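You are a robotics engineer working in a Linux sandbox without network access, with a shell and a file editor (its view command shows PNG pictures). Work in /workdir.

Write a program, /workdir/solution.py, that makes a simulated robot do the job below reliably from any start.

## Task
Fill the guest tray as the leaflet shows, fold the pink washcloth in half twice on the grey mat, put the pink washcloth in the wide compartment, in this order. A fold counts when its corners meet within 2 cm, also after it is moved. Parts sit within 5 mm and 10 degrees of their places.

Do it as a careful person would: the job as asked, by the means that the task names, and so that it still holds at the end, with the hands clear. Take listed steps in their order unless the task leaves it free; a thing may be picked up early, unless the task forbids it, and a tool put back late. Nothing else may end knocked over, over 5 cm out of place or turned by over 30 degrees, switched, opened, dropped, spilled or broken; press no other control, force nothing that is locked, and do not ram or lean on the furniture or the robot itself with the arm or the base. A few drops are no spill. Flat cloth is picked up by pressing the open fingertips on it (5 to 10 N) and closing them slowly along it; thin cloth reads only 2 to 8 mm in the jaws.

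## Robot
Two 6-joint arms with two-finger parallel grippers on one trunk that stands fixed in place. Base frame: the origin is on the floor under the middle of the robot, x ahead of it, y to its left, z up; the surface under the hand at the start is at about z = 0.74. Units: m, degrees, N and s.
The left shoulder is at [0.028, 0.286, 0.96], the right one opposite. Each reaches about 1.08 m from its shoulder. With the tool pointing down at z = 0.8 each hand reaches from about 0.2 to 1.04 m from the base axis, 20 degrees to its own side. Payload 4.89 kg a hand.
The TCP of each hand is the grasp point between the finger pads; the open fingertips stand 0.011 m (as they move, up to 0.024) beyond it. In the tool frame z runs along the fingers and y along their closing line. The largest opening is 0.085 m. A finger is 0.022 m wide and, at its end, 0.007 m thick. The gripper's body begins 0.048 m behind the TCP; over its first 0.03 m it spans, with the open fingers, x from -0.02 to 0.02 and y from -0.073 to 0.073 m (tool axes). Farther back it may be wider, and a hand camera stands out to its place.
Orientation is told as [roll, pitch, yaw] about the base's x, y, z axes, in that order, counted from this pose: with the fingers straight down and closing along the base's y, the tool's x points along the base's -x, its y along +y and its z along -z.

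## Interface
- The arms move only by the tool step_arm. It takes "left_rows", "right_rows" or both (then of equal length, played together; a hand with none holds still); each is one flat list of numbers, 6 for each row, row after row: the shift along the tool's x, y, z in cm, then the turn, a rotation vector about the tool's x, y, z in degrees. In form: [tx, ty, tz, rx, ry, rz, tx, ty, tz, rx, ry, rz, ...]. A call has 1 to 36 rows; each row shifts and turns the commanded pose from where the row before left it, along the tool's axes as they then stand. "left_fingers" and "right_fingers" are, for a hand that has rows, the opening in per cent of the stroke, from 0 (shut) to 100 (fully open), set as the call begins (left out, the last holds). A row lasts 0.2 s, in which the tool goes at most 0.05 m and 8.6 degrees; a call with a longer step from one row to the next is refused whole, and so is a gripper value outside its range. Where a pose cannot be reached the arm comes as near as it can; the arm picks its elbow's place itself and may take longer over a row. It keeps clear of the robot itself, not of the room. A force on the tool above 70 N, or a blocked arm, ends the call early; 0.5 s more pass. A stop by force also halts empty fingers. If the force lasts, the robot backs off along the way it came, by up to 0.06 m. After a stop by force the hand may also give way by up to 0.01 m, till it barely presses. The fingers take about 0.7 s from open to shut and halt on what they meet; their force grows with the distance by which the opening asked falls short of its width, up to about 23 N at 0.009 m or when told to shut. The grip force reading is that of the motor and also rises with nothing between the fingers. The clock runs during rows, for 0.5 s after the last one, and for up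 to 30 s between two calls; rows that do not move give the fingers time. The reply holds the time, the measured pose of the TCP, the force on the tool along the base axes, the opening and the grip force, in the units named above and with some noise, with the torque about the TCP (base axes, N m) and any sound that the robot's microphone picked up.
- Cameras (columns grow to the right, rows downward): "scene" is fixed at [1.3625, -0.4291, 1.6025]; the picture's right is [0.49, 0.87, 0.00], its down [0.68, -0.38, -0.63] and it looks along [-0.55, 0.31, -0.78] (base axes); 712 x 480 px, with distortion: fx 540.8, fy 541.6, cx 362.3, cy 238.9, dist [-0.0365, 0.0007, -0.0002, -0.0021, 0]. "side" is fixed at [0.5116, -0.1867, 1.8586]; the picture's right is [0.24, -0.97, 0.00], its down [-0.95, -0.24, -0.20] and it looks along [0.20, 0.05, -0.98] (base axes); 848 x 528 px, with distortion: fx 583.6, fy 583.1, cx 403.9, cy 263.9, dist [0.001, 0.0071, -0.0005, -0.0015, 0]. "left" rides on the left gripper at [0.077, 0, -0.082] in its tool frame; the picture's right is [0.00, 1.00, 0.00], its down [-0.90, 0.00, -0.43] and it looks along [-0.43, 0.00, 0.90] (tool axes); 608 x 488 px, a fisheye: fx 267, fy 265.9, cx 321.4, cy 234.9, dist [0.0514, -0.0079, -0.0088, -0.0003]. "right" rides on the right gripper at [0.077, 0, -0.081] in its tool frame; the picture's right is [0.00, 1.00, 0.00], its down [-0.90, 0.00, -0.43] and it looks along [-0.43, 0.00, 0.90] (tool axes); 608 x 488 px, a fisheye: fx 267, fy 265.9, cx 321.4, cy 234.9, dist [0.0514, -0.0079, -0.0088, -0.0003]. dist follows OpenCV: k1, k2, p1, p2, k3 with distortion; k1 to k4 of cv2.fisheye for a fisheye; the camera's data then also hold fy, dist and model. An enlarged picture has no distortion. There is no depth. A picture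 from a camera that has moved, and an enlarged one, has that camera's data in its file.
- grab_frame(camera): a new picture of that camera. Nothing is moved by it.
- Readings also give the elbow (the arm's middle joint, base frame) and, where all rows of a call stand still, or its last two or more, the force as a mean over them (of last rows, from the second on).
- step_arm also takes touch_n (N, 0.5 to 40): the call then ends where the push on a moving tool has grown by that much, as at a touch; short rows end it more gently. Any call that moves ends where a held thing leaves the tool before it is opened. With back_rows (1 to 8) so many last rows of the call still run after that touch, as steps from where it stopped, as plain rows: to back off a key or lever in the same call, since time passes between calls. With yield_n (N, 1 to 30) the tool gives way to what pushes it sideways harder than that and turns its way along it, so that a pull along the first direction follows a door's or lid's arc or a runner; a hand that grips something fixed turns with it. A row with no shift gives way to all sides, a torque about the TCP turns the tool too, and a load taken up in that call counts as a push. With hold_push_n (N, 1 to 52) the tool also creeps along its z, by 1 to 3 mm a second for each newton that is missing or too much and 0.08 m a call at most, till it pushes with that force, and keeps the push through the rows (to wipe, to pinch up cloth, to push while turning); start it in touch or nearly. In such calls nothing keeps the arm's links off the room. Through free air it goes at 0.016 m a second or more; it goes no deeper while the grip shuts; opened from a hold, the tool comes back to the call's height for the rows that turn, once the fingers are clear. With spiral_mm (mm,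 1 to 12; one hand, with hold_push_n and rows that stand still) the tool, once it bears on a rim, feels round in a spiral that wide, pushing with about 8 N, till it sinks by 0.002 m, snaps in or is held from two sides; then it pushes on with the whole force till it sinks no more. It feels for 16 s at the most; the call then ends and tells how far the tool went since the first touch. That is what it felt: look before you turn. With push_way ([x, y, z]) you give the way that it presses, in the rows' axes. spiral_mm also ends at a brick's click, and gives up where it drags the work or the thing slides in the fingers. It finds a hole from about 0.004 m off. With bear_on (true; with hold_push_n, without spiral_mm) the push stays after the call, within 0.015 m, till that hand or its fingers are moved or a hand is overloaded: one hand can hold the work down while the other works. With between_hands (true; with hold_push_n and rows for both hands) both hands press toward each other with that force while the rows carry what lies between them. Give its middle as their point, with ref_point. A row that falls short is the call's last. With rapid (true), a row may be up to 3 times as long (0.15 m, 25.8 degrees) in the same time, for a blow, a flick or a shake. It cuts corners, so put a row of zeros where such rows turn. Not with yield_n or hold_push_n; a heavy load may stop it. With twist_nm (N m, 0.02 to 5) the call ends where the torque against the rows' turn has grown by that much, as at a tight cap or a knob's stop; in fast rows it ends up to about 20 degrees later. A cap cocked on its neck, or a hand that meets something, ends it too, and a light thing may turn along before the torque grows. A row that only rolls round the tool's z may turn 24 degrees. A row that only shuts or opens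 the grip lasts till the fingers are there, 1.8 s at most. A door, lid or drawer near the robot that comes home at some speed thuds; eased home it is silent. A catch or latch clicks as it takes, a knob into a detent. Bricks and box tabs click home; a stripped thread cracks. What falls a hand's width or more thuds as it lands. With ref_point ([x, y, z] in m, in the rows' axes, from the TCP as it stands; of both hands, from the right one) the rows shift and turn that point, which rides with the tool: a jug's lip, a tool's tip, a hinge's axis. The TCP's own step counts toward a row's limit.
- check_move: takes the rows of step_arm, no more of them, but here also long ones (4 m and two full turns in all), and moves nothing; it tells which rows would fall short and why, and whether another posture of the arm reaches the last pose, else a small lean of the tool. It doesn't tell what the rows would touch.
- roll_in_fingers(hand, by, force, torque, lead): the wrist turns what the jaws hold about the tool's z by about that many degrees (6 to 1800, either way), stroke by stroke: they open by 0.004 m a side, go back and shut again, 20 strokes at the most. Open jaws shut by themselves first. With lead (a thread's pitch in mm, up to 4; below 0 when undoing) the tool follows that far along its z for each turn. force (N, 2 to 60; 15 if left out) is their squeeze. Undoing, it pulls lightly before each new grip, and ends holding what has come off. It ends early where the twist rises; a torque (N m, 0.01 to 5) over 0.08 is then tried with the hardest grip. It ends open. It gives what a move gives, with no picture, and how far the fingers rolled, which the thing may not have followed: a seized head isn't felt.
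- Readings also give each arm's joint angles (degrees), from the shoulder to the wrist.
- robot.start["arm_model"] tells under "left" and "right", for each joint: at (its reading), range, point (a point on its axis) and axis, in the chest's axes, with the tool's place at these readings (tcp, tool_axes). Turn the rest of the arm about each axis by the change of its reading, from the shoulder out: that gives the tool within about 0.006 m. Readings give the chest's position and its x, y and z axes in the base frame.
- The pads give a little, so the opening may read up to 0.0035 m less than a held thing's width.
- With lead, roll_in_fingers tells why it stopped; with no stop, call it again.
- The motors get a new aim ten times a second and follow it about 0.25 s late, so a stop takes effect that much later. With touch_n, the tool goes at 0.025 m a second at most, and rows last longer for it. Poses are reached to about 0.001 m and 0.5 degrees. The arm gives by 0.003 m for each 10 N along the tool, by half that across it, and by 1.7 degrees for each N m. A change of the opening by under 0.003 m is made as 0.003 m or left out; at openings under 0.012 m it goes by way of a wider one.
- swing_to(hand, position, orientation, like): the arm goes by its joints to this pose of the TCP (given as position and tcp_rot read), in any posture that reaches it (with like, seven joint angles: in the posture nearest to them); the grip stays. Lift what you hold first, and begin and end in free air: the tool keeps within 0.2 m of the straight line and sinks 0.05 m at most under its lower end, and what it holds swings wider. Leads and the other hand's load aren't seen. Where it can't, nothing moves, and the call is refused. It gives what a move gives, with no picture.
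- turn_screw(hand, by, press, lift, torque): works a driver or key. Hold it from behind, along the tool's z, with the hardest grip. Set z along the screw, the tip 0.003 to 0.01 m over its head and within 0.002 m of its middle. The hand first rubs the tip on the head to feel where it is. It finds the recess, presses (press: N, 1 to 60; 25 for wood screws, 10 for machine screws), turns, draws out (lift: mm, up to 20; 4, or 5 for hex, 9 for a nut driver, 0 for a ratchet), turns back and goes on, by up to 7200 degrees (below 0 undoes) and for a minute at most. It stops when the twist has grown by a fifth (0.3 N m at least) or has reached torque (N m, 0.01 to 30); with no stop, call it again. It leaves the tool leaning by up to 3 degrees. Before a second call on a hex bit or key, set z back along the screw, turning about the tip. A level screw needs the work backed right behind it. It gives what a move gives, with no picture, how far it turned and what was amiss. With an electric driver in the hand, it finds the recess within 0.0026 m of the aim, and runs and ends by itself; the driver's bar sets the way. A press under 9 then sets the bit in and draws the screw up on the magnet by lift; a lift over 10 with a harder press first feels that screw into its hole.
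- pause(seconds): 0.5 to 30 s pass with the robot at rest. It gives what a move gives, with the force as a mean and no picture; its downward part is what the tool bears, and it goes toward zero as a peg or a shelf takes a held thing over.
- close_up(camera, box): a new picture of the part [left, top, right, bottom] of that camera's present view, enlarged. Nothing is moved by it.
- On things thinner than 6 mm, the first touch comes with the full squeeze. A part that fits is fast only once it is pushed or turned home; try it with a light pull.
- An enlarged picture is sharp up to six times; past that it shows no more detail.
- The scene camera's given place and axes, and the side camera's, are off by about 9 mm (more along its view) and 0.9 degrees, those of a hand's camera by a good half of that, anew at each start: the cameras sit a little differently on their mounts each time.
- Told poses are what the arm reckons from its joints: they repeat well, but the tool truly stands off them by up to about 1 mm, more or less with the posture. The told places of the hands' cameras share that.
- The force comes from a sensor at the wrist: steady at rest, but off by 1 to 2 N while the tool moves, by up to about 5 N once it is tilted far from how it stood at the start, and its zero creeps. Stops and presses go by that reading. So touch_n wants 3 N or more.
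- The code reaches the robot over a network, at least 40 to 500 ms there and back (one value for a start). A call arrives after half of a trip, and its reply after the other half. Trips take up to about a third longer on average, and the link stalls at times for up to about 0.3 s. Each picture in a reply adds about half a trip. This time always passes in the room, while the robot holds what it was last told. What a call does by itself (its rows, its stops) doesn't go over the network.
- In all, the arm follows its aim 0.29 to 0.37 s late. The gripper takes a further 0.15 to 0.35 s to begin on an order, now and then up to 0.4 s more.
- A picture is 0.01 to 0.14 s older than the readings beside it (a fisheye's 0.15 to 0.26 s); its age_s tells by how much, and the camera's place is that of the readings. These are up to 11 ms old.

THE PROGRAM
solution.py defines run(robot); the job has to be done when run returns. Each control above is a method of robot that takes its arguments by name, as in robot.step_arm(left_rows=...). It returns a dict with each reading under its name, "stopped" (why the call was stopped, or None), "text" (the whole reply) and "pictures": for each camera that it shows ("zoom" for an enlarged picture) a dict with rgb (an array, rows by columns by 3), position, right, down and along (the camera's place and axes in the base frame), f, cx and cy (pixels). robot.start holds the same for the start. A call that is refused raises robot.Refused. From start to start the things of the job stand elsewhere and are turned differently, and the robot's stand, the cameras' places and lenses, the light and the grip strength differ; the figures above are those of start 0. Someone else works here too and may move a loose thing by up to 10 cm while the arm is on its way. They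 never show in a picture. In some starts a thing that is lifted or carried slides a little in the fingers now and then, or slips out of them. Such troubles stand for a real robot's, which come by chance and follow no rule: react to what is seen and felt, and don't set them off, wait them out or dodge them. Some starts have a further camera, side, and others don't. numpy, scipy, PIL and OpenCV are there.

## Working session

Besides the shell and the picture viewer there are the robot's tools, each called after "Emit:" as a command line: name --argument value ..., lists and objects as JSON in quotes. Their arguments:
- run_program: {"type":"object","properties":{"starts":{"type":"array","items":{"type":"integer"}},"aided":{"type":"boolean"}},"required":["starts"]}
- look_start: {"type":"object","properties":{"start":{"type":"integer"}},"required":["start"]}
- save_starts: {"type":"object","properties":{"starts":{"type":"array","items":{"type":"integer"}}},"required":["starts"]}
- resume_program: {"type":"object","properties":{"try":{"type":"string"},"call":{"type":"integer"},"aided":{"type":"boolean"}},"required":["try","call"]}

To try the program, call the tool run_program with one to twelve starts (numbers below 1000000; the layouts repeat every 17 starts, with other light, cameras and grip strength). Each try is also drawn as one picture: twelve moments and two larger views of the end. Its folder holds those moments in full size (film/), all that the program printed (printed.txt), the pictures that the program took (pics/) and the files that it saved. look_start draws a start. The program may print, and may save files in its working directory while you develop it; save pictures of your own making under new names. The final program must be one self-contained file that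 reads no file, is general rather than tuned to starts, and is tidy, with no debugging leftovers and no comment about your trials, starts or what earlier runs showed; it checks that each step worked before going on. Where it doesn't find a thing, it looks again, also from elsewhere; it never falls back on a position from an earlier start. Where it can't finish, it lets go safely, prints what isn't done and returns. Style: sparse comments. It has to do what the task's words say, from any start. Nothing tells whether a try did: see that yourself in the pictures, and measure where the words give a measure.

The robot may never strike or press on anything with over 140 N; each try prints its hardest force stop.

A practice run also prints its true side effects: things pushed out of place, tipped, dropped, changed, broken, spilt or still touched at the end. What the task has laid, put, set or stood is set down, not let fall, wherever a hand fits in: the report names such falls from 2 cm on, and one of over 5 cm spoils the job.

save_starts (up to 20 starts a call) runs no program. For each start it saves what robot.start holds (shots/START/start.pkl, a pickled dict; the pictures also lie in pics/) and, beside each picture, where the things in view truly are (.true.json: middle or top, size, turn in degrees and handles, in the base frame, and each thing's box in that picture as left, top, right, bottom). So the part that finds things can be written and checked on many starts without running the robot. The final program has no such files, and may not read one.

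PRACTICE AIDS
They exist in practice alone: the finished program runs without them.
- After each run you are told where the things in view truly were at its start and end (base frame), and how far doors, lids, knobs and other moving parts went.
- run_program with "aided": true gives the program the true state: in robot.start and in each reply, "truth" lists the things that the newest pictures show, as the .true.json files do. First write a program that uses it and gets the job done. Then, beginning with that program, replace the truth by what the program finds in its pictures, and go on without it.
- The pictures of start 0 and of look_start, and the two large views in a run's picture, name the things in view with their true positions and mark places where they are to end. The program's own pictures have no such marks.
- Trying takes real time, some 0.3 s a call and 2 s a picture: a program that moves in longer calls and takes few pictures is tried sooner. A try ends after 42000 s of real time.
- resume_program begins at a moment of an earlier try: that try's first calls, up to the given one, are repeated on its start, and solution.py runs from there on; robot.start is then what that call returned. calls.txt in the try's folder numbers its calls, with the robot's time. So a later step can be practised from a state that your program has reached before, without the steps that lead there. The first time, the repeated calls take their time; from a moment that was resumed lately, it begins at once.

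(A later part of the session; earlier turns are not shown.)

```bash
cd /workdir && cat src/a_base.py src/b_things.py
```

```text
"""Fill the guest tray as its leaflet shows, fold the washcloth twice and lay it in the tray."""
from collections import namedtuple
from functools import lru_cache
from itertools import product

import cv2
import numpy as np
from scipy.spatial import ConvexHull
from scipy.spatial.transform import Rotation

UP = np.array([0.0, 0.0, 1.0])
TABLE_Z = 0.74


class Trouble(Exception):
    """A step that could not be done."""


class Mishap(Trouble):
    """A step went wrong, but may be tried again after a new look."""


# ---------------------------------------------------------------- geometry

def vec(*parts):
    return np.hstack(parts).astype(float)


def unit(v):
    return v / np.maximum(np.linalg.norm(v, axis=-1, keepdims=True), 1e-12)


def turn(degrees):
    return Rotation.from_rotvec(np.radians(degrees)).as_matrix()


def turn_of(matrix):
    return np.degrees(Rotation.from_matrix(matrix).as_rotvec())


def wrap(degrees, period=360.0):
    return (degrees + period / 2) % period - period / 2


def frame(position=(0, 0, 0), axes=None, yaw=0.0):
    pose = np.eye(4)
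    pose[:3, :3] = turn(UP * yaw) if axes is None else axes
    pose[:3, 3] = position
    return pose


def place_of(pose):
    return pose[:3, 3].copy()


def yaw_of(pose):
    return np.degrees(np.arctan2(pose[1, 0], pose[0, 0]))


def lean_of(pose):
    return np.degrees(np.arccos(np.clip(pose[2, 2], -1, 1)))


def lies(pose):
    return int(lean_of(pose) > 45)


def shifted(pose, by):
    return frame(pose[:3, 3] + by, pose[:3, :3])


def nudged(pose, step):
    """The pose after a shift (m) and a turn (degrees) in its own axes."""
    return pose @ frame(step[:3], turn(step[3:]))


def step_between(start, end):
    step = inverse(start) @ end
    return vec(place_of(step), turn_of(step[:3, :3]))


def carry(pose, points):
    return np.asarray(points) @ pose[:3, :3].T + pose[:3, 3]


def inverse(pose):
    return frame(-pose[:3, :3].T @ pose[:3, 3], pose[:3, :3].T)


def ring(radius, z, x=0.0, y=0.0, count=40):
    a = np.arange(count) * 2 * np.pi / count
    return np.column_stack([x + radius * np.cos(a), y + radius * np.sin(a), np.full(count, z)])


def oblong(length, width, z, corner=0.0, x=0.0, y=0.0):
    a = np.radians(np.add.outer([0, 90, 180, 270], np.linspace(0, 90, 5) if corner else [45]))
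    side = np.array([[1, 1], [-1, 1], [-1, -1], [1, -1]])[:, None]
    xy = side * [length / 2 - corner, width / 2 - corner] + corner * np.dstack([np.cos(a), np.sin(a)])
    xy = xy.reshape(-1, 2) + [x, y]
    return np.column_stack([xy, np.full(len(xy), z)])


def lathe(*profile):
    return np.vstack([ring(radius, z) for radius, z in profile])


def block(length, width, foot, top, corner=0.0, edge=0.0):
    layers = []
    for a in np.radians([0, 30, 60, 90]) if edge else [0.0]:
        inset, rise = edge * (1 - np.cos(a)), edge * (1 - np.sin(a))
        for z in (foot + rise, top - rise):
            layers.append(oblong(length - 2 * inset, width - 2 * inset, z, corner and max(corner - inset, 1e-4)))
    return np.vstack(layers)


def box(xs, ys, zs):
    return np.array([[x, y, z] for x in xs for y in ys for z in zs], float)


def patch(length, width, z):
    return box(np.arange(-length / 2, length / 2 + 1e-4, 0.002), np.arange(-width / 2, width / 2 + 1e-4, 0.002), [z])


def resample(loop, spacing, image=None):
    """Points on a closed line, evenly spaced on it or on its image, with its direction there."""
    step, image = np.roll(loop, -1, axis=0) - loop, loop if image is None else image
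    lengths = np.linalg.norm(np.roll(image, -1, axis=0) - image, axis=1)
    ends = np.cumsum(lengths)
    at = np.arange(spacing / 2, ends[-1], spacing)
    k = np.searchsorted(ends, at)
    return loop[k] + step[k] * (1 - (ends[k] - at) / lengths[k])[:, None], unit(step)[k]


class Solid:
    """The convex hull of some points, and the paints on it."""

    def __init__(self, points, *paints):
        hull = ConvexHull(points)
        self.points, self.paints = points[hull.vertices], paints
        self.planes = np.unique(hull.equations.round(6), axis=0)

    def hides(self, points, eye, grow):
        """Which of the points have the solid between them and the eye."""
        depth = points @ self.planes[:, :3].T + self.planes[:, 3] - grow
        rate = (eye - points) @ self.planes[:, :3].T
        at = -depth / np.where(np.abs(rate) < 1e-12, 1e-12, rate)
        enter = np.where(rate < 0, at, 0).max(axis=1)
        leave = np.where(rate >= 0, at, 1).min(axis=1)
        return np.maximum(enter, 0) < np.minimum(leave, 1)


class Shape:
    """Convex parts, whose outlines show in a picture, and lines that show where they are not hidden."""

    def __init__(self, parts=(), lines=()):
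        self.parts, self.lines = parts, list(lines)

    def hides(self, pose, points, eye, grow):
        back = inverse(pose)
        points, eye = carry(back, points), carry(back, eye)
        hidden = np.zeros(len(points), bool)
        for part in self.parts:
            hidden |= part.hides(points, eye, grow)
        return hidden

    def edges(self, pose, view, spacing):
        """Points, so many pixels apart, on the edges that the view can show; and their directions. In the shape's axes."""
        loops = list(self.lines)
        for part in self.parts:
            pixels = view.project(carry(pose, part.points)).astype(np.float32)
            loops.append(part.points[cv2.convexHull(pixels, returnPoints=False)[:, 0]])
        points, ways = (np.vstack(a) for a in zip(*(resample(loop, spacing, view.project(carry(pose, loop)))
                                                    for loop in loops)))
        keep = ~self.hides(pose, carry(pose, points), view.eye, -0.0003)
        return points[keep], ways[keep]


# ---------------------------------------------------------------- the things

def outside(a, b):
    """Signed distance from a corner, given those from its two sides."""
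    return np.hypot(np.maximum(a, 0), np.maximum(b, 0)) + np.minimum(np.maximum(a, b), 0)


class Looks:
    """What to search a plan for: level outlines, painted places, and the turns that look different."""

    def __init__(self, outlines, paints=(), yaws=(0,), least=0.2):
        self.outlines, self.paints, self.yaws, self.least = outlines, paints, yaws, least


def looks_from_above(shape, pose):
    outlines, paints = [], []
    for part in shape.parts:
        points = carry(pose, part.points)
        outline = points[ConvexHull(points[:, :2]).vertices] * [1, 1, 0] + UP * pose[2, 3]
        middle = (points.min(axis=0) + points.max(axis=0)) / 2
        outlines.append(outline)
        paints.append((part.paints[0], middle + patch(*0.5 * np.ptp(points[:, :2], axis=0), 0.4 * np.ptp(points[:, 2]))))
    return Looks(outlines, paints, range(0, 360, 12), 0.12)


class Body:
    """A thing's shape and looks, and its bulk as prisms (length, width, corner, foot, top, x, y)."""

    def __init__(self, name, shape, looks, bulk):
        self.name, self.shape, self.looks = name, shape, looks
        self.bulk = [tuple(b) + (0, 0)[len(b) - 5:] for b in bulk]
        self.height = max(b[4] for b in bulk)
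        self.skin = np.vstack([
            resample(oblong(length, width, z, corner, x, y), 0.008)[0]
            for length, width, corner, foot, top, x, y in self.bulk for z in np.linspace(foot, top, 3)])

    def gaps(self, pose, points):
        local = carry(inverse(pose), points)
        gaps = np.inf
        for length, width, corner, foot, top, x, y in self.bulk:
            a = np.abs(local[..., 0] - x) - length / 2 + corner
            b = np.abs(local[..., 1] - y) - width / 2 + corner
            side = outside(a, b) - corner
            gaps = np.minimum(gaps, outside(side, np.maximum(foot - local[..., 2], local[..., 2] - top)))
        return gaps


# The fingertips' height on a part, its width there, and the yaw of the closing line unless it is round.
Hold = namedtuple("Hold", "height width across", defaults=[None])


class Part(Body):
    """A thing that goes into the tray.

    seat: its place in the tray's axes; entry: how far above that it first meets its hole.
    holds: best first. rests: the ways it may be found, each as its pose and its looks over a spot of the table.
    perches: the steps from its seat to where one side of it has caught on the hole's rim.
    """

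    def __init__(self, name, shape, looks, bulk, seat, entry, holds):
        super().__init__(name, shape, looks, bulk)
        self.seat, self.entry, self.holds = frame(seat), entry, [Hold(*hold) for hold in holds]
        self.round = self.holds[0].across is None
        self.middle = UP * self.height / 2
        about_y, about_x = np.minimum(np.degrees(entry / vec(bulk[0][:2])), 15)
        self.perches = np.vstack([spread(z=[entry / 2], about_x=(about_x, -about_x)),
                                  spread(z=[entry / 2], about_y=(about_y, -about_y))])
        self.rests = [(frame(), looks)]
        if self.height > bulk[0][0] and self.round:
            lying = frame((-self.height / 2, 0, bulk[0][0] / 2), turn([0, 90, 0]))
            self.rests.append((lying, looks_from_above(shape, lying)))


def column(width, foot, top):
    return width, width, width / 2, foot, top


FLOOR, INSERT_TOP, RIM = 0.006, 0.020, 0.028
WELL = INSERT_TOP - FLOOR


# Lightness, redness and blueness against the table's wood, and how far each may differ.
PAINTS = {
    "white": ((0.3, -0.14, 0.22), (0.25, 0.06, 0.07)), "bristles": ((0.0, -0.1, 0.11), (0.4, 0.04, 0.05)),
    "orange": ((-0.2, 0.26, -0.32), (0.3, 0.08, 0.13)), "blue": ((-0.17, -0.38, 0.47), (0.3, 0.13, 0.12)),
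    "green": ((-0.2, -0.35, -0.1), (0.3, 0.11, 0.12)), "yellow": ((-0.2, 0.03, -0.62), (0.35, 0.08, 0.2)),
    "teal": ((-0.8, -0.8, 0.22), (0.55, 0.3, 0.12)), "purple": ((0.1, 0.0, 0.5), (0.35, 0.07, 0.1)),
    "brown": ((-0.6, 0.16, 0.04), (0.35, 0.12, 0.12)), "pink": ((-0.2, 0.24, 0.12), (0.45, 0.1, 0.07)),
    "grey": ((-0.2, -0.21, 0.28), (0.35, 0.09, 0.09))}
HALF_TURN = range(0, 180, 10)


def bottle(name, paint, along):
    shape = Shape([Solid(lathe((0.014, 0), (0.015, 0.001), (0.015, 0.0237)), paint),
                   Solid(lathe((0.0152, 0.0237), (0.0152, 0.056), (0.014, 0.059), (0.0082, 0.0678)), paint, "white"),
                   Solid(lathe((0.00955, 0.0683), (0.00955, 0.081), (0.0085, 0.082)), "white")],
                  [ring(0.0152, 0.0315), ring(0.0152, 0.0467)])
    looks = Looks([ring(0.0093, 0.08)], [("white", patch(0.008, 0.008, 0.08)), (paint, ring(0.012, 0.058))])
    return Part(name, shape, looks, [column(0.030, 0, 0.061), column(0.019, 0.061, 0.082)], (along, 0.070, FLOOR),
                WELL, [(0.036, 0.030), (0.044, 0.030), (0.068, 0.0186)])


BRUSH = Part("nail brush",
             Shape([Solid(block(0.080, 0.028, 0, 0.014, 0.003, 0.003), "brown"),
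                    Solid(np.vstack([oblong(0.069, 0.021, 0.014), oblong(0.0705, 0.0216, 0.028, 0.001)]), "bristles")],
                   [ring(0.0026, 0.028, x, y, 12)[1::2] for x in (-0.033, 0.033) for y in (-0.009, -0.003, 0.003, 0.009)]),
             Looks([oblong(0.080, 0.028, 0.012)],
                   [("bristles", patch(0.068, 0.016, 0.026)), ("brown", resample(oblong(0.078, 0.026, 0.006), 0.002)[0])],
                   HALF_TURN),
             [(0.080, 0.028, 0.002, 0, 0.028)], (0.079, 0.018, FLOOR), WELL, [(0.016, 0.023, 90)])
DISH = Part("soap dish",
            Shape([Solid(np.vstack([block(0.053, 0.075, 0, 0.003, 0.005, 0.001),
                                    block(0.054, 0.076, 0.020, 0.022, 0.005, 0.0007)]), "white")],
                  [oblong(0.0484, 0.0704, 0.022, 0.002)]),
            Looks([oblong(0.054, 0.076, 0.02, 0.005)], [("white", patch(0.048, 0.070, 0.02))], HALF_TURN, 0.48),
            [(0.054, 0.076, 0.005, 0, 0.022)], (0.138, -0.052, FLOOR), WELL, [(0.0155, 0.054, 0), (0.008, 0.076, 90)])
SOAP = Part("guest soap",
            Shape([Solid(block(0.042, 0.064, 0, 0.022, 0.0055, 0.0055), "purple")]),
            Looks([oblong(0.042, 0.064, 0.016, 0.005)], [("purple", patch(0.036, 0.058, 0.02))], HALF_TURN, 0.4),
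            [(0.042, 0.064, 0.005, 0, 0.022)], (0.138, -0.052, FLOOR + 0.012), 0.010,
            [(0.011, 0.042, 0), (0.006, 0.064, 90)])
BALM = Part("lip balm",
            Shape([Solid(lathe((0.0083, 0), (0.0083, 0.0378)), "yellow"),
                   Solid(lathe((0.0085, 0.0378), (0.0085, 0.055), (0.0075, 0.056)), "white")]),
            Looks([ring(0.0085, 0.054)],
                  [("white", patch(0.008, 0.008, 0.054)), ("yellow", patch(0.008, 0.008, 0.012))]),
            [column(0.017, 0, 0.056)], (0.151, 0.018, FLOOR), WELL, [(0.032, 0.017), (0.042, 0.017)])
CUP = Part("rinsing cup",
           Shape([Solid(lathe((0.0237, 0), (0.0247, 0.001), (0.0274, 0.0744), (0.0268, 0.075)), "teal")],
                 [ring(0.0243, 0.075)]),
           Looks([ring(0.0265, 0.074)], [("teal", ring(0.023, 0.074))], least=0.4),
           [column(0.055, 0, 0.075)], (0.063, -0.052, FLOOR), WELL, [(0.048, 0.054), (0.058, 0.054)])
LID = Part("cup lid",
           Shape([Solid(lathe((0.021, 0), (0.021, 0.0064)), "white"),
                  Solid(lathe((0.0276, 0.0064), (0.028, 0.0068), (0.028, 0.0106), (0.0276, 0.011)), "white"),
                  Solid(lathe((0.008, 0.011), (0.008, 0.026), (0.007, 0.027)), "white")]),
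           Looks([ring(0.028, 0.01)], [("white", patch(0.036, 0.036, 0.01))], least=0.55),
           [column(0.056, 0, 0.011), column(0.016, 0.011, 0.027)], (0.063, -0.052, FLOOR + 0.069), 0.006,
           [(0.013, 0.016)])
SHAMPOO = bottle("shampoo bottle", "orange", 0.053)
CONDITIONER = bottle("conditioner bottle", "blue", 0.101)
LOTION = bottle("lotion bottle", "green", 0.149)
LEAFLET_ORDER = [BRUSH, DISH, SOAP, BALM, CUP, LID, LOTION, CONDITIONER, SHAMPOO]

HOLES = [ring(0.016, INSERT_TOP, *p.seat[:2, 3]) for p in (SHAMPOO, CONDITIONER, LOTION)] + [
    ring(0.0095, INSERT_TOP, *BALM.seat[:2, 3]), ring(0.026, INSERT_TOP, *CUP.seat[:2, 3]),
    oblong(0.082, 0.030, INSERT_TOP, 0, *BRUSH.seat[:2, 3]), oblong(0.056, 0.078, INSERT_TOP, 0, *DISH.seat[:2, 3])]
INSERT_MIDDLE = vec(0.101, 0, INSERT_TOP)
COMPARTMENT_MIDDLE = vec(-0.076, 0, FLOOR)
TRAY = Body("guest tray", Shape(lines=HOLES),
            Looks(HOLES + [oblong(0.370, 0.214, INSERT_TOP)], yaws=range(0, 360, 3), least=0.4),
            [(0.370, 0.214, 0, 0, FLOOR), (0.152, 0.2, 0, 0, INSERT_TOP, 0.101, 0),
             (0.370, 0.008, 0, 0, RIM, 0, 0.103), (0.370, 0.008, 0, 0, RIM, 0, -0.103),
             (0.008, 0.214, 0, 0, RIM, 0.181, 0), (0.008, 0.214, 0, 0, RIM, -0.181, 0)])
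MAT_SIDE, MAT_TOP = 0.308, 0.003
MAT = Body("grey mat", Shape([Solid(block(MAT_SIDE, MAT_SIDE, 0, MAT_TOP))]),
           Looks([oblong(MAT_SIDE, MAT_SIDE, MAT_TOP)],
                 [("grey", resample(oblong(MAT_SIDE - 0.014, MAT_SIDE - 0.014, MAT_TOP), 0.003)[0])], range(-44, 46, 2)),
           [(MAT_SIDE, MAT_SIDE, 0, 0, MAT_TOP)])


# ---------------------------------------------------------------- the robot's build

STROKE, LONGEST = 0.085, 0.810
DOWN = np.diag([-1.0, 1.0, -1.0])
SIDE = {"left": 1, "right": -1}


def other(hand):
    return "left" if hand == "right" else "right"


def shoulder(hand):
    return vec(0.06, 0.42 * SIDE[hand], 0.96)


def tool_axes(yaw=0.0, tilt=0.0):
    """Fingers down, turned by yaw, then tilted about their closing line away from the camera's side."""
    return turn(UP * yaw) @ turn([0, -tilt, 0]) @ DOWN


def wrist_joints(hand, pose):
    """For a pose of the tool: the middle of the wrist, the end of the forearm and the elbow's axis."""
    wrist = place_of(pose) - 0.2421 * pose[:3, 2]
    x, y, _ = wrist - shoulder(hand)
    heading = np.arctan2(y, x) + SIDE[hand] * np.arcsin(min(0.134 / np.hypot(x, y), 1))
    across = vec(-np.sin(heading), np.cos(heading), 0)
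    return wrist, wrist - 0.1 * unit(np.cross(pose[:3, 2], across)), across


def posture(hand, pose):
    """Distance from the shoulder to the end of the forearm and the last joint's angle, for a pose of the tool."""
    wrist, forearm, across = wrist_joints(hand, pose)
    link, reach = wrist - forearm, forearm - shoulder(hand)
    return (np.linalg.norm(reach - across * (across @ reach)),
            np.degrees(np.arctan2(link @ -pose[:3, 1], link @ -pose[:3, 0])))


def reachable(hand, pose, spare=0.0):
    span, roll = posture(hand, pose)
    return 0.3 < span < LONGEST - spare and abs(roll) < 168


def tip_length(opening):
    """How far the fingertips stand beyond the TCP."""
    return np.sqrt(0.0575 ** 2 - (opening / 2 - 0.0057) ** 2) - 0.033


def finger_boxes(opening):
    inner, tip = opening / 2, tip_length(opening)
    one = [((-0.011, 0.011), (inner, inner + 0.0075), (tip - 0.038, tip)),
           ((-0.008, 0.008), (inner, inner + 0.014), (tip - 0.038, tip - 0.008)),
           ((-0.0195, 0.0195), (inner, inner + 0.016), (tip - 0.056, tip - 0.038)),
           ((-0.014, 0.014), (inner, inner + 0.032), (tip - 0.060, tip - 0.042)),
           ((-0.020, 0.020), (0, max(inner + 0.032, 0.068)), (-0.095, tip - 0.060))]
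    return one + [(xs, (-ys[1], -ys[0]), zs) for xs, ys, zs in one]


WRIST_BOXES = [((-0.054, 0.04), (-0.04, 0.04), (-0.16, -0.076)), ((0.04, 0.103), (-0.016, 0.016), (-0.115, -0.075))]


@lru_cache(None)
def hand_skin(opening):
    """Points on the gripper, its wrist and its camera, in the tool's axes."""
    return np.vstack([box(*(np.linspace(a, b, 2 + int((b - a) / 0.016)) for a, b in spans))
                      for spans in finger_boxes(opening) + WRIST_BOXES])
```

```bash
cd /workdir && cat src/c_vision.py src/d_finding.py src/e_rig.py
```

```text
# ---------------------------------------------------------------- pictures

class Camera:
    """What is learnt about a camera: how it sits off its told pose, and the tone it gives the table's wood."""

    def __init__(self):
        self.mount, self.wood = np.zeros(6), np.zeros(3)


class View:
    def __init__(self, picture, camera, cover=()):
        self.picture, self.camera, self.cover = picture, camera, list(cover)
        self.told = frame(picture["position"], np.column_stack([picture[k] for k in ("right", "down", "along")]))
        self.height, self.width = picture["rgb"].shape[:2]
        self.tones = cv2.GaussianBlur(np.log(picture["rgb"].astype(np.float32) + 20), (0, 0), 0.8)

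    @property
    def pose(self):
        return nudged(self.told, self.camera.mount)

    @property
    def eye(self):
        return place_of(self.pose)

    def project(self, points, pose=None):
        pose = self.pose if pose is None else pose
        local = (points - pose[:3, 3]) @ pose[:3, :3]
        x, y, z = local[..., 0], local[..., 1], local[..., 2]
        p = self.picture
        if p.get("model") == "fisheye":
            off = np.hypot(x, y) + 1e-12
            angle = np.minimum(np.arctan2(off, z), 1.45)
            scale = angle * np.polyval(vec(p["dist"][3::-1], 1), angle ** 2) / off
            x, y = x * scale, y * scale
        else:
            x, y = x / np.maximum(z, 1e-3), y / np.maximum(z, 1e-3)
            if "dist" in p:
                k1, k2, p1, p2, k3 = p["dist"]
                r = np.minimum(x * x + y * y, 1.5)
                scale = 1 + r * (k1 + r * (k2 + r * k3))
                x, y = (x * scale + 2 * p1 * x * y + p2 * (r + 2 * x * x),
                        y * scale + 2 * p2 * x * y + p1 * (r + 2 * y * y))
        return np.stack([p["cx"] + p["f"] * x, p["cy"] + p.get("fy", p["f"]) * y], axis=-1)

    def holds(self, pixels, border=3):
        u, v = pixels[..., 0], pixels[..., 1]
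        inside = (u > border) & (v > border) & (u < self.width - 1 - border) & (v < self.height - 1 - border)
        if self.picture.get("model") == "fisheye":
            inside &= np.hypot(u - self.picture["cx"], v - self.picture["cy"]) < 1.08 * self.picture["f"]
        return inside

    def shows(self, points, others=()):
        seen = self.holds(self.project(points))
        for shape, pose in self.cover + list(others):
            seen[seen] = ~shape.hides(pose, points[seen], self.eye, 0.0015)
        return seen

    def pixel_size(self, point):
        return np.linalg.norm(point - self.eye) / self.picture["f"]

    def votes(self, paints):
        """For every other pixel, 1 if it has the hue of one of the paints and -1 if it hasn't."""
        return 2 * np.max([likeness(self.tones[::2, ::2], self.camera, paint, (4, 1.2, 1.2)) for paint in paints], axis=0) - 1


def sample(image, pixels):
    pixels = pixels.astype(np.float32)
    return cv2.remap(image, pixels[..., 0], pixels[..., 1], cv2.INTER_LINEAR, borderMode=cv2.BORDER_REPLICATE)


def nearest_edges(view, pixels, normals, reach):
    """Offset along each normal to the best edge within reach (pixels), and whether there is one."""
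    at = np.arange(-np.ceil(reach) - 2, np.ceil(reach) + 2.1, 0.5)
    tones = sample(view.tones, pixels[:, None] + at[:, None] * normals[:, None])
    slope = np.linalg.norm(tones[:, 2:] - tones[:, :-2], axis=2)
    before, middle, after = slope[:, :-2], slope[:, 1:-1], slope[:, 2:]
    at = at[2:-2]
    floor = np.percentile(slope, 25, axis=1)[:, None]
    peak = (middle >= before) & (middle > after) & (middle > 0.02) & (middle > 1.5 * floor)
    worth = peak * np.sqrt(middle) * np.exp(-0.5 * (at / (0.6 * reach)) ** 2)
    rows, k = np.arange(len(pixels)), worth.argmax(axis=1)
    a, b, c = before[rows, k], middle[rows, k], after[rows, k]
    return at[k] + 0.25 * (a - c) / np.minimum(a - 2 * b + c, -1e-9), peak[rows, k]


def match_edges(shape, pose, view, others, reach):
    size = view.pixel_size(place_of(pose))
    points, ways = shape.edges(pose, view, max(3, 0.001 / size))
    keep = view.shows(carry(pose, points), others)
    points, ways = points[keep], ways[keep]
    if not len(points):
        return points, np.zeros((0, 2)), np.zeros((0, 2)), 0
    pixels = view.project(carry(pose, points))
    normals = unit(view.project(carry(pose, points + 1e-4 * ways)) - pixels)[:, ::-1] * [1, -1]
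    offset, found = nearest_edges(view, pixels, normals, max(reach / size, 1.5))
    return points[found], (pixels + offset[:, None] * normals)[found], normals[found], len(points)


def fit(shape, pose, views, slack, reaches=(0.003, 0.002, 0.001, 0.0006), others=(), pivot=None,
        mount_slack=None, seen=None):
    """Move the shape till its edges lie on those of the views; gives its pose and the share of edges met.

    slack says how far the pose may be off, in its own axes or the pivot's. With mount_slack the camera's mount
    is fitted too; seen then gives the pose at which the shape appears in each view to begin with.
    """
    pivot = pose if pivot is None else pivot
    rest = inverse(pivot) @ pose
    mount = views[0].camera.mount
    slack = vec(slack, np.zeros(6) if mount_slack is None else mount_slack)
    free = np.flatnonzero(slack)
    state = vec(np.zeros(6), mount)

    def misses(state):
        moved = nudged(pivot, state[:6]) @ rest
        return np.concatenate([
            ((view.project(carry(moved, points), None if mount_slack is None else nudged(view.told, state[6:]))
              - pixels) * normals).sum(axis=1) for view, (points, pixels, normals, _) in zip(views, matches)])

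    for reach in reaches:
        poses, seen = seen or [nudged(pivot, state[:6]) @ rest] * len(views), None
        matches = [match_edges(shape, at, view, others, reach) for at, view in zip(poses, views)]
        miss = misses(state)
        if len(miss) < 12:
            return pose, 0.0
        slopes = np.column_stack([(misses(state + 1e-3 * slack * (np.arange(12) == k)) - miss) * 1e3 for k in free])
        step = np.zeros(len(free))
        for _ in range(10):
            left = miss + slopes @ step
            spread = max(0.4, 1.2 * np.median(np.abs(left)))
            weight = 0.5 / (1 + (left / spread) ** 2) ** 1.5
            step = -np.linalg.solve(slopes.T @ (slopes * weight[:, None]) + np.eye(len(free)),
                                    slopes.T @ (miss * weight) + state[free] / slack[free])
        state[free] += step * slack[free]
        if mount_slack is not None:
            mount[:] = state[6:]
    limit = max(0.8, 0.00035 / views[0].pixel_size(place_of(pose)))
    share = np.sum(np.abs(misses(state)) < limit) / sum(m[3] for m in matches)
    return nudged(pivot, state[:6]) @ rest, share


def shade(tones, camera):
    """Lightness, redness and blueness, counted from those of the table's wood."""
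    red, green, blue = np.moveaxis(tones - camera.wood, -1, 0)
    return np.stack([(red + green + blue) / 3, red - green, blue - green], axis=-1)


def likeness(tones, camera, paint, latitude=1.0):
    middle, spread = PAINTS[paint]
    off = np.abs(shade(tones, camera) - middle) / (np.array(spread) * latitude)
    return np.exp(-2 * (np.maximum(off - 1, 0) ** 2).sum(axis=-1))


def coverage(shape, pose, view, others):
    """For each pixel, the number of the shape's solid that shows there, counted from 1."""
    solids = [(k + 1, carry(pose, part.points)) for k, part in enumerate(shape.parts)]
    solids += [(0, carry(at, part.points)) for hider, at in others for part in hider.parts]
    solids.sort(key=lambda solid: -np.linalg.norm(solid[1].mean(axis=0) - view.eye))
    numbers = np.zeros((view.height, view.width), np.uint8)
    for number, points in solids + [(0, carry(at, part.points)) for hider, at in view.cover for part in hider.parts]:
        cv2.fillConvexPoly(numbers, cv2.convexHull(view.project(points).clip(-5e3, 5e3).astype(np.int32)), number)
    return numbers[::2, ::2]


Fit = namedtuple("Fit", "merit pose")


def best_fit(shape, guess, views, slack, steps, others=(), pivot=None):
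    """The fit that edges and colours bear out best; the farther from the guess, the better it has to be.

    The search begins at each of the steps (in the axes of the pivot), and goes on around the best of them.
    """
    pivot = guess if pivot is None else pivot
    others = [(hider, at) for hider, at in others if np.linalg.norm((at - guess)[:3, 3]) < 0.12]
    votes = [[0] + [view.votes(part.paints) for part in shape.parts] for view in views]
    area = sum(np.count_nonzero(coverage(shape, guess, view, others)) for view in views) + 1

    def trial(start, step, reaches):
        pose, edges = fit(shape, nudged(pivot, step) @ inverse(pivot) @ start, views, slack, reaches, others, pivot)
        colour = sum(np.choose(coverage(shape, pose, view, others), vote).sum() for view, vote in zip(views, votes))
        off = inverse(guess) @ pose
        strain = 4 * np.linalg.norm(place_of(off)) + 0.004 * np.linalg.norm(turn_of(off[:3, :3]))
        return Fit(edges + 0.6 * colour / area - strain, pose)

    near = [np.zeros(6)] + [way * step for step in np.diag(slack)[np.ptp(steps, axis=0) > 0] for way in (1, -1)]
    fits = [trial(guess, step, (0.003, 0.002, 0.001, 0.0006)) for step in steps]
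    fits += [trial(guess, step, (0.001, 0.0006)) for step in near]
    for count in (len(steps) // 12, 1, 1):
        fits.sort(key=lambda found: -found.merit)
        fits += [trial(found.pose, step, (0.0015, 0.001, 0.0006)) for found in fits[:count] for step in near]
    return max(fits, key=lambda found: found.merit)


def spread(x=(0,), y=(0,), z=(0,), about_x=(0,), about_y=(0,)):
    return np.array(list(product(x, y, z, about_x, about_y, [0])), float)


# ---------------------------------------------------------------- finding things

class Plan:
    """A patch of the table as seen from straight above, at any height, drawn from some views."""

    def __init__(self, views, low, high, cell=0.002, ground=0.0):
        self.views, self.cell, self.ground, self.layers = views, cell, TABLE_Z + ground, {}
        self.grid = np.stack(np.meshgrid(*(np.arange(a, b, cell) for a, b in zip(low, high)), indexing="ij"), -1)

    def points(self, height):
        return np.dstack([self.grid, np.full(self.grid.shape[:2], self.ground + height)])

    def layer(self, height, paint=None):
        """How much each cell looks like the paint; with none, the way that edges run there (doubled angle)."""
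        if (height, paint) not in self.layers:
            points, total, weights = self.points(height), 0, 1e-6
            for view in self.views:
                pixels = view.project(points)
                tones = sample(view.tones, pixels)
                weight = (view.holds(pixels) * unit(view.eye - points)[..., 2] ** (1 if paint else 5))[..., None]
                if paint:
                    value = likeness(tones, view.camera, paint)[..., None]
                else:
                    a, b = np.gradient(tones, axis=(0, 1))
                    value = np.dstack([(a * a - b * b).sum(-1), 2 * (a * b).sum(-1)])
                    value /= (a * a + b * b).sum(-1)[..., None] + 0.03 ** 2
                total, weights = total + weight * value, weights + weight
            self.layers[height, paint] = cv2.GaussianBlur((total / weights).astype(np.float32), (0, 0), 0.8)
        return self.layers[height, paint]

    def gather(self, layer, points, weights):
        """The weighted mean of a layer over the points, laid around each cell in turn."""
        cells = np.round(points[:, :2] / self.cell).astype(int)
        half = np.abs(cells).max()
        kernel = np.zeros((2 * half + 1,) * 2, np.float32)
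        np.add.at(kernel, tuple((cells + half).T), weights / len(points))
        return cv2.filter2D(layer, -1, kernel, borderType=cv2.BORDER_CONSTANT)

    def score(self, looks, yaw):
        spin = turn(UP * yaw).T
        points, ways = (np.vstack(a) @ spin for a in zip(*(resample(loop, self.cell) for loop in looks.outlines)))
        grain = self.layer(points[0, 2])
        score = np.maximum(self.gather(grain[..., 0], points, ways[:, 1] ** 2 - ways[:, 0] ** 2)
                           + self.gather(grain[..., 1], points, -2 * ways[:, 0] * ways[:, 1]), 0)
        for paint, points in looks.paints:
            score *= np.sqrt(np.maximum(self.gather(self.layer(points[0, 2], paint), points @ spin, 1.0), 0.01))
        return score

    def find(self, looks, yaws=None, taken=()):
        """The likeliest pose with these looks that is not where another thing is, and its score."""
        yaws = looks.yaws if yaws is None else yaws
        scores = np.stack([self.score(looks, yaw) for yaw in yaws])
        for thing, pose in taken:
            scores[:, thing.gaps(pose, self.points(0.002)) < 0.006] = 0
        k, i, j = np.unravel_index(scores.argmax(), scores.shape)
        return frame(vec(self.grid[i, j], self.ground), yaw=yaws[k]), scores[k, i, j]


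# ---------------------------------------------------------------- moving and looking

ROW_LIMITS = np.array([[0.049], [8.4]])
LENS = vec(0.077, 0, -0.082)
LENS_AXES = np.array([[0, 1, 0], [-0.902, 0, -0.431], [-0.431, 0, 0.902]]).T


def lean_and_yaw(pose):
    axis = np.cross(-UP, pose[:3, 2])
    lean = unit(axis) * np.degrees(np.arctan2(np.linalg.norm(axis), -pose[2, 2]))
    return lean, yaw_of(turn(-lean) @ pose[:3, :3] @ DOWN)


def line(hand, start, end, step=0.045):
    """Poses from start to end, easing in and out, turning the way the last joint allows."""
    (lean0, yaw0), (lean1, yaw1) = lean_and_yaw(start), lean_and_yaw(end)
    roll = posture(hand, end)[1] - posture(hand, start)[1]
    swing = roll + wrap(yaw1 - yaw0 - roll)
    shift = place_of(end) - place_of(start)
    rows = max(np.linalg.norm(shift) / step, (abs(swing) + np.linalg.norm(lean1 - lean0)) / 7.5)
    count = int(np.ceil(rows)) + 2 if rows > 0.25 else 1
    pace = np.minimum(np.minimum(np.arange(1, count + 1), np.arange(count, 0, -1)), 3)
    poses = [frame(place_of(start) + s * shift, turn(lean0 + s * (lean1 - lean0)) @ tool_axes(yaw0 + s * swing))
             for s in np.cumsum(pace) / pace.sum()]
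    return [within_reach(hand, pose, spare=0) for pose in poses[:-1]] + [end]


def viewpoint(target, distance, yaw=0.0, tilt=0.0):
    """The tool's pose from which its camera has the target in sight, clear of the fingers."""
    axes = tool_axes(yaw, tilt)
    return frame(target - axes @ (LENS + distance * unit(vec(-0.3, 0, 1))), axes)


def within_reach(hand, pose, pivot=None, spare=0.004):
    """The pose, tilted away from the shoulder about the pivot as far as the arm needs."""
    pivot = place_of(pose) if pivot is None else pivot
    axis = unit(np.cross(pivot - shoulder(hand), UP))
    for tilt in np.arange(0, 45, 0.5):
        tilted = frame(pivot, turn(axis * tilt)) @ shifted(pose, -pivot)
        if posture(hand, tilted)[0] < LONGEST - spare:
            break
    return tilted


class Rig:
    def __init__(self, robot):
        self.robot, self.now = robot, robot.start
        self.cameras = {hand: Camera() for hand in SIDE}
        self.asked = dict.fromkeys(SIDE, STROKE)

    def pose(self, hand):
        angles = Rotation.from_euler("xyz", self.now[hand + "_tcp_rot"], degrees=True)
        return frame(self.now[hand + "_position"], angles.as_matrix() @ DOWN)

    def opening(self, hand):
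        return self.now[hand + "_opening"]

    def holds_something(self, hand):
        return self.opening(hand) > self.asked[hand] + 0.003

    def play(self, paths, openings=None, **options):
        """Run the hands through their poses together; gives the reason if that was cut short."""
        rows, last = {hand: [] for hand in paths}, {hand: self.pose(hand) for hand in paths}
        for k in range(max(map(len, paths.values()))):
            steps = {hand: step_between(last[hand], path[min(k, len(path) - 1)]) for hand, path in paths.items()}
            pieces = 1 + int(max(np.linalg.norm(step.reshape(2, 3) / ROW_LIMITS, axis=1).max() for step in steps.values()))
            for hand, step in steps.items():
                poses = [nudged(last[hand], step * piece / pieces) for piece in range(pieces + 1)]
                rows[hand] += [step_between(*pair) * [100, 100, 100, 1, 1, 1] for pair in zip(poses, poses[1:])]
                last[hand] = poses[-1]
        self.asked.update(openings or {})
        options.update({hand + "_fingers": float(np.clip(100 * opening / STROKE, 0, 100))
                        for hand, opening in (openings or {}).items()})
        for first in range(0, max(map(len, rows.values())), 36):
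            call = {hand + "_rows": np.ravel(rows[hand][first:first + 36]).round(4).tolist() for hand in paths}
            try:
                self.now = self.robot.step_arm(**call, **options)
            except self.robot.Refused as refusal:
                raise Mishap(f"a move was refused: {refusal}") from None
            if self.now["stopped"]:
                return self.now["stopped"]
        return None

    def go(self, routes, step=0.045, openings=None, rest=1):
        """Take each hand through its waypoints and come to rest."""
        paths = {}
        for hand, route in routes.items():
            path = [self.pose(hand)]
            for pose in route:
                if np.abs(pose - path[-1]).max() > 1e-4 or len(path) == 1:
                    path += line(hand, path[-1], pose, step)
            paths[hand] = path[1:] + path[-1:] * rest
        self.follow(paths, openings)

    def follow(self, paths, openings=None):
        stop = self.play(paths, openings)
        if stop:
            raise Mishap(stop)
        for hand, path in paths.items():
            if np.linalg.norm(place_of(path[-1]) - place_of(self.pose(hand))) > 0.015:
                raise Mishap(f"the {hand} hand did not get where it was sent")

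    def feel(self, hand, goal, step=0.002, force=4.5):
        """Creep straight to the goal, stopping at a touch."""
        start = place_of(self.pose(hand))
        count = int(np.linalg.norm(place_of(goal) - start) / step) + 1
        path = [frame(place, goal[:3, :3]) for place in np.linspace(start, place_of(goal), count + 1)[1:]]
        return self.play({hand: path + [goal]}, touch_n=force)

    def press(self, hand, slide=UP * 0, **options):
        """Bear down on what is under the hand, while sliding by so much."""
        pose = self.pose(hand)
        path = [shifted(pose, slide * share) for share in np.linspace(0, 1, 3 + int(np.linalg.norm(slide) / 0.0005))]
        self.play({hand: path}, hold_push_n=6, push_way=(-pose[2, :3]).round(4).tolist(), **options)

    def grip(self, openings):
        return self.play({hand: [self.pose(hand)] for hand in openings}, openings)

    def look(self, hand, around=None):
        """A picture from the hand's camera; enlarged to hold the given points, if there are any."""
        tool = self.pose(hand)
        cover = [(Shape([Solid(box(*spans)) for spans in finger_boxes(self.opening(hand))]), tool)]
        if around is None:
            return View(self.robot.grab_frame(camera=hand)["pictures"][hand], self.cameras[hand], cover)
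        wide = View(self.robot.start["pictures"][hand], self.cameras[hand])
        pixels = wide.project(around, nudged(tool @ frame(LENS, LENS_AXES), self.cameras[hand].mount))
        middle, half = (pixels.max(axis=0) + pixels.min(axis=0)) / 2, np.maximum(np.ptp(pixels, axis=0) / 2 + 8, 50)
        corners = np.clip([middle - half, middle + half], 0, [wide.width - 1, wide.height - 1])
        reply = self.robot.close_up(camera=hand, box=[int(c) for c in corners.ravel()])
        return View(reply["pictures"]["zoom"], self.cameras[hand], cover)
```

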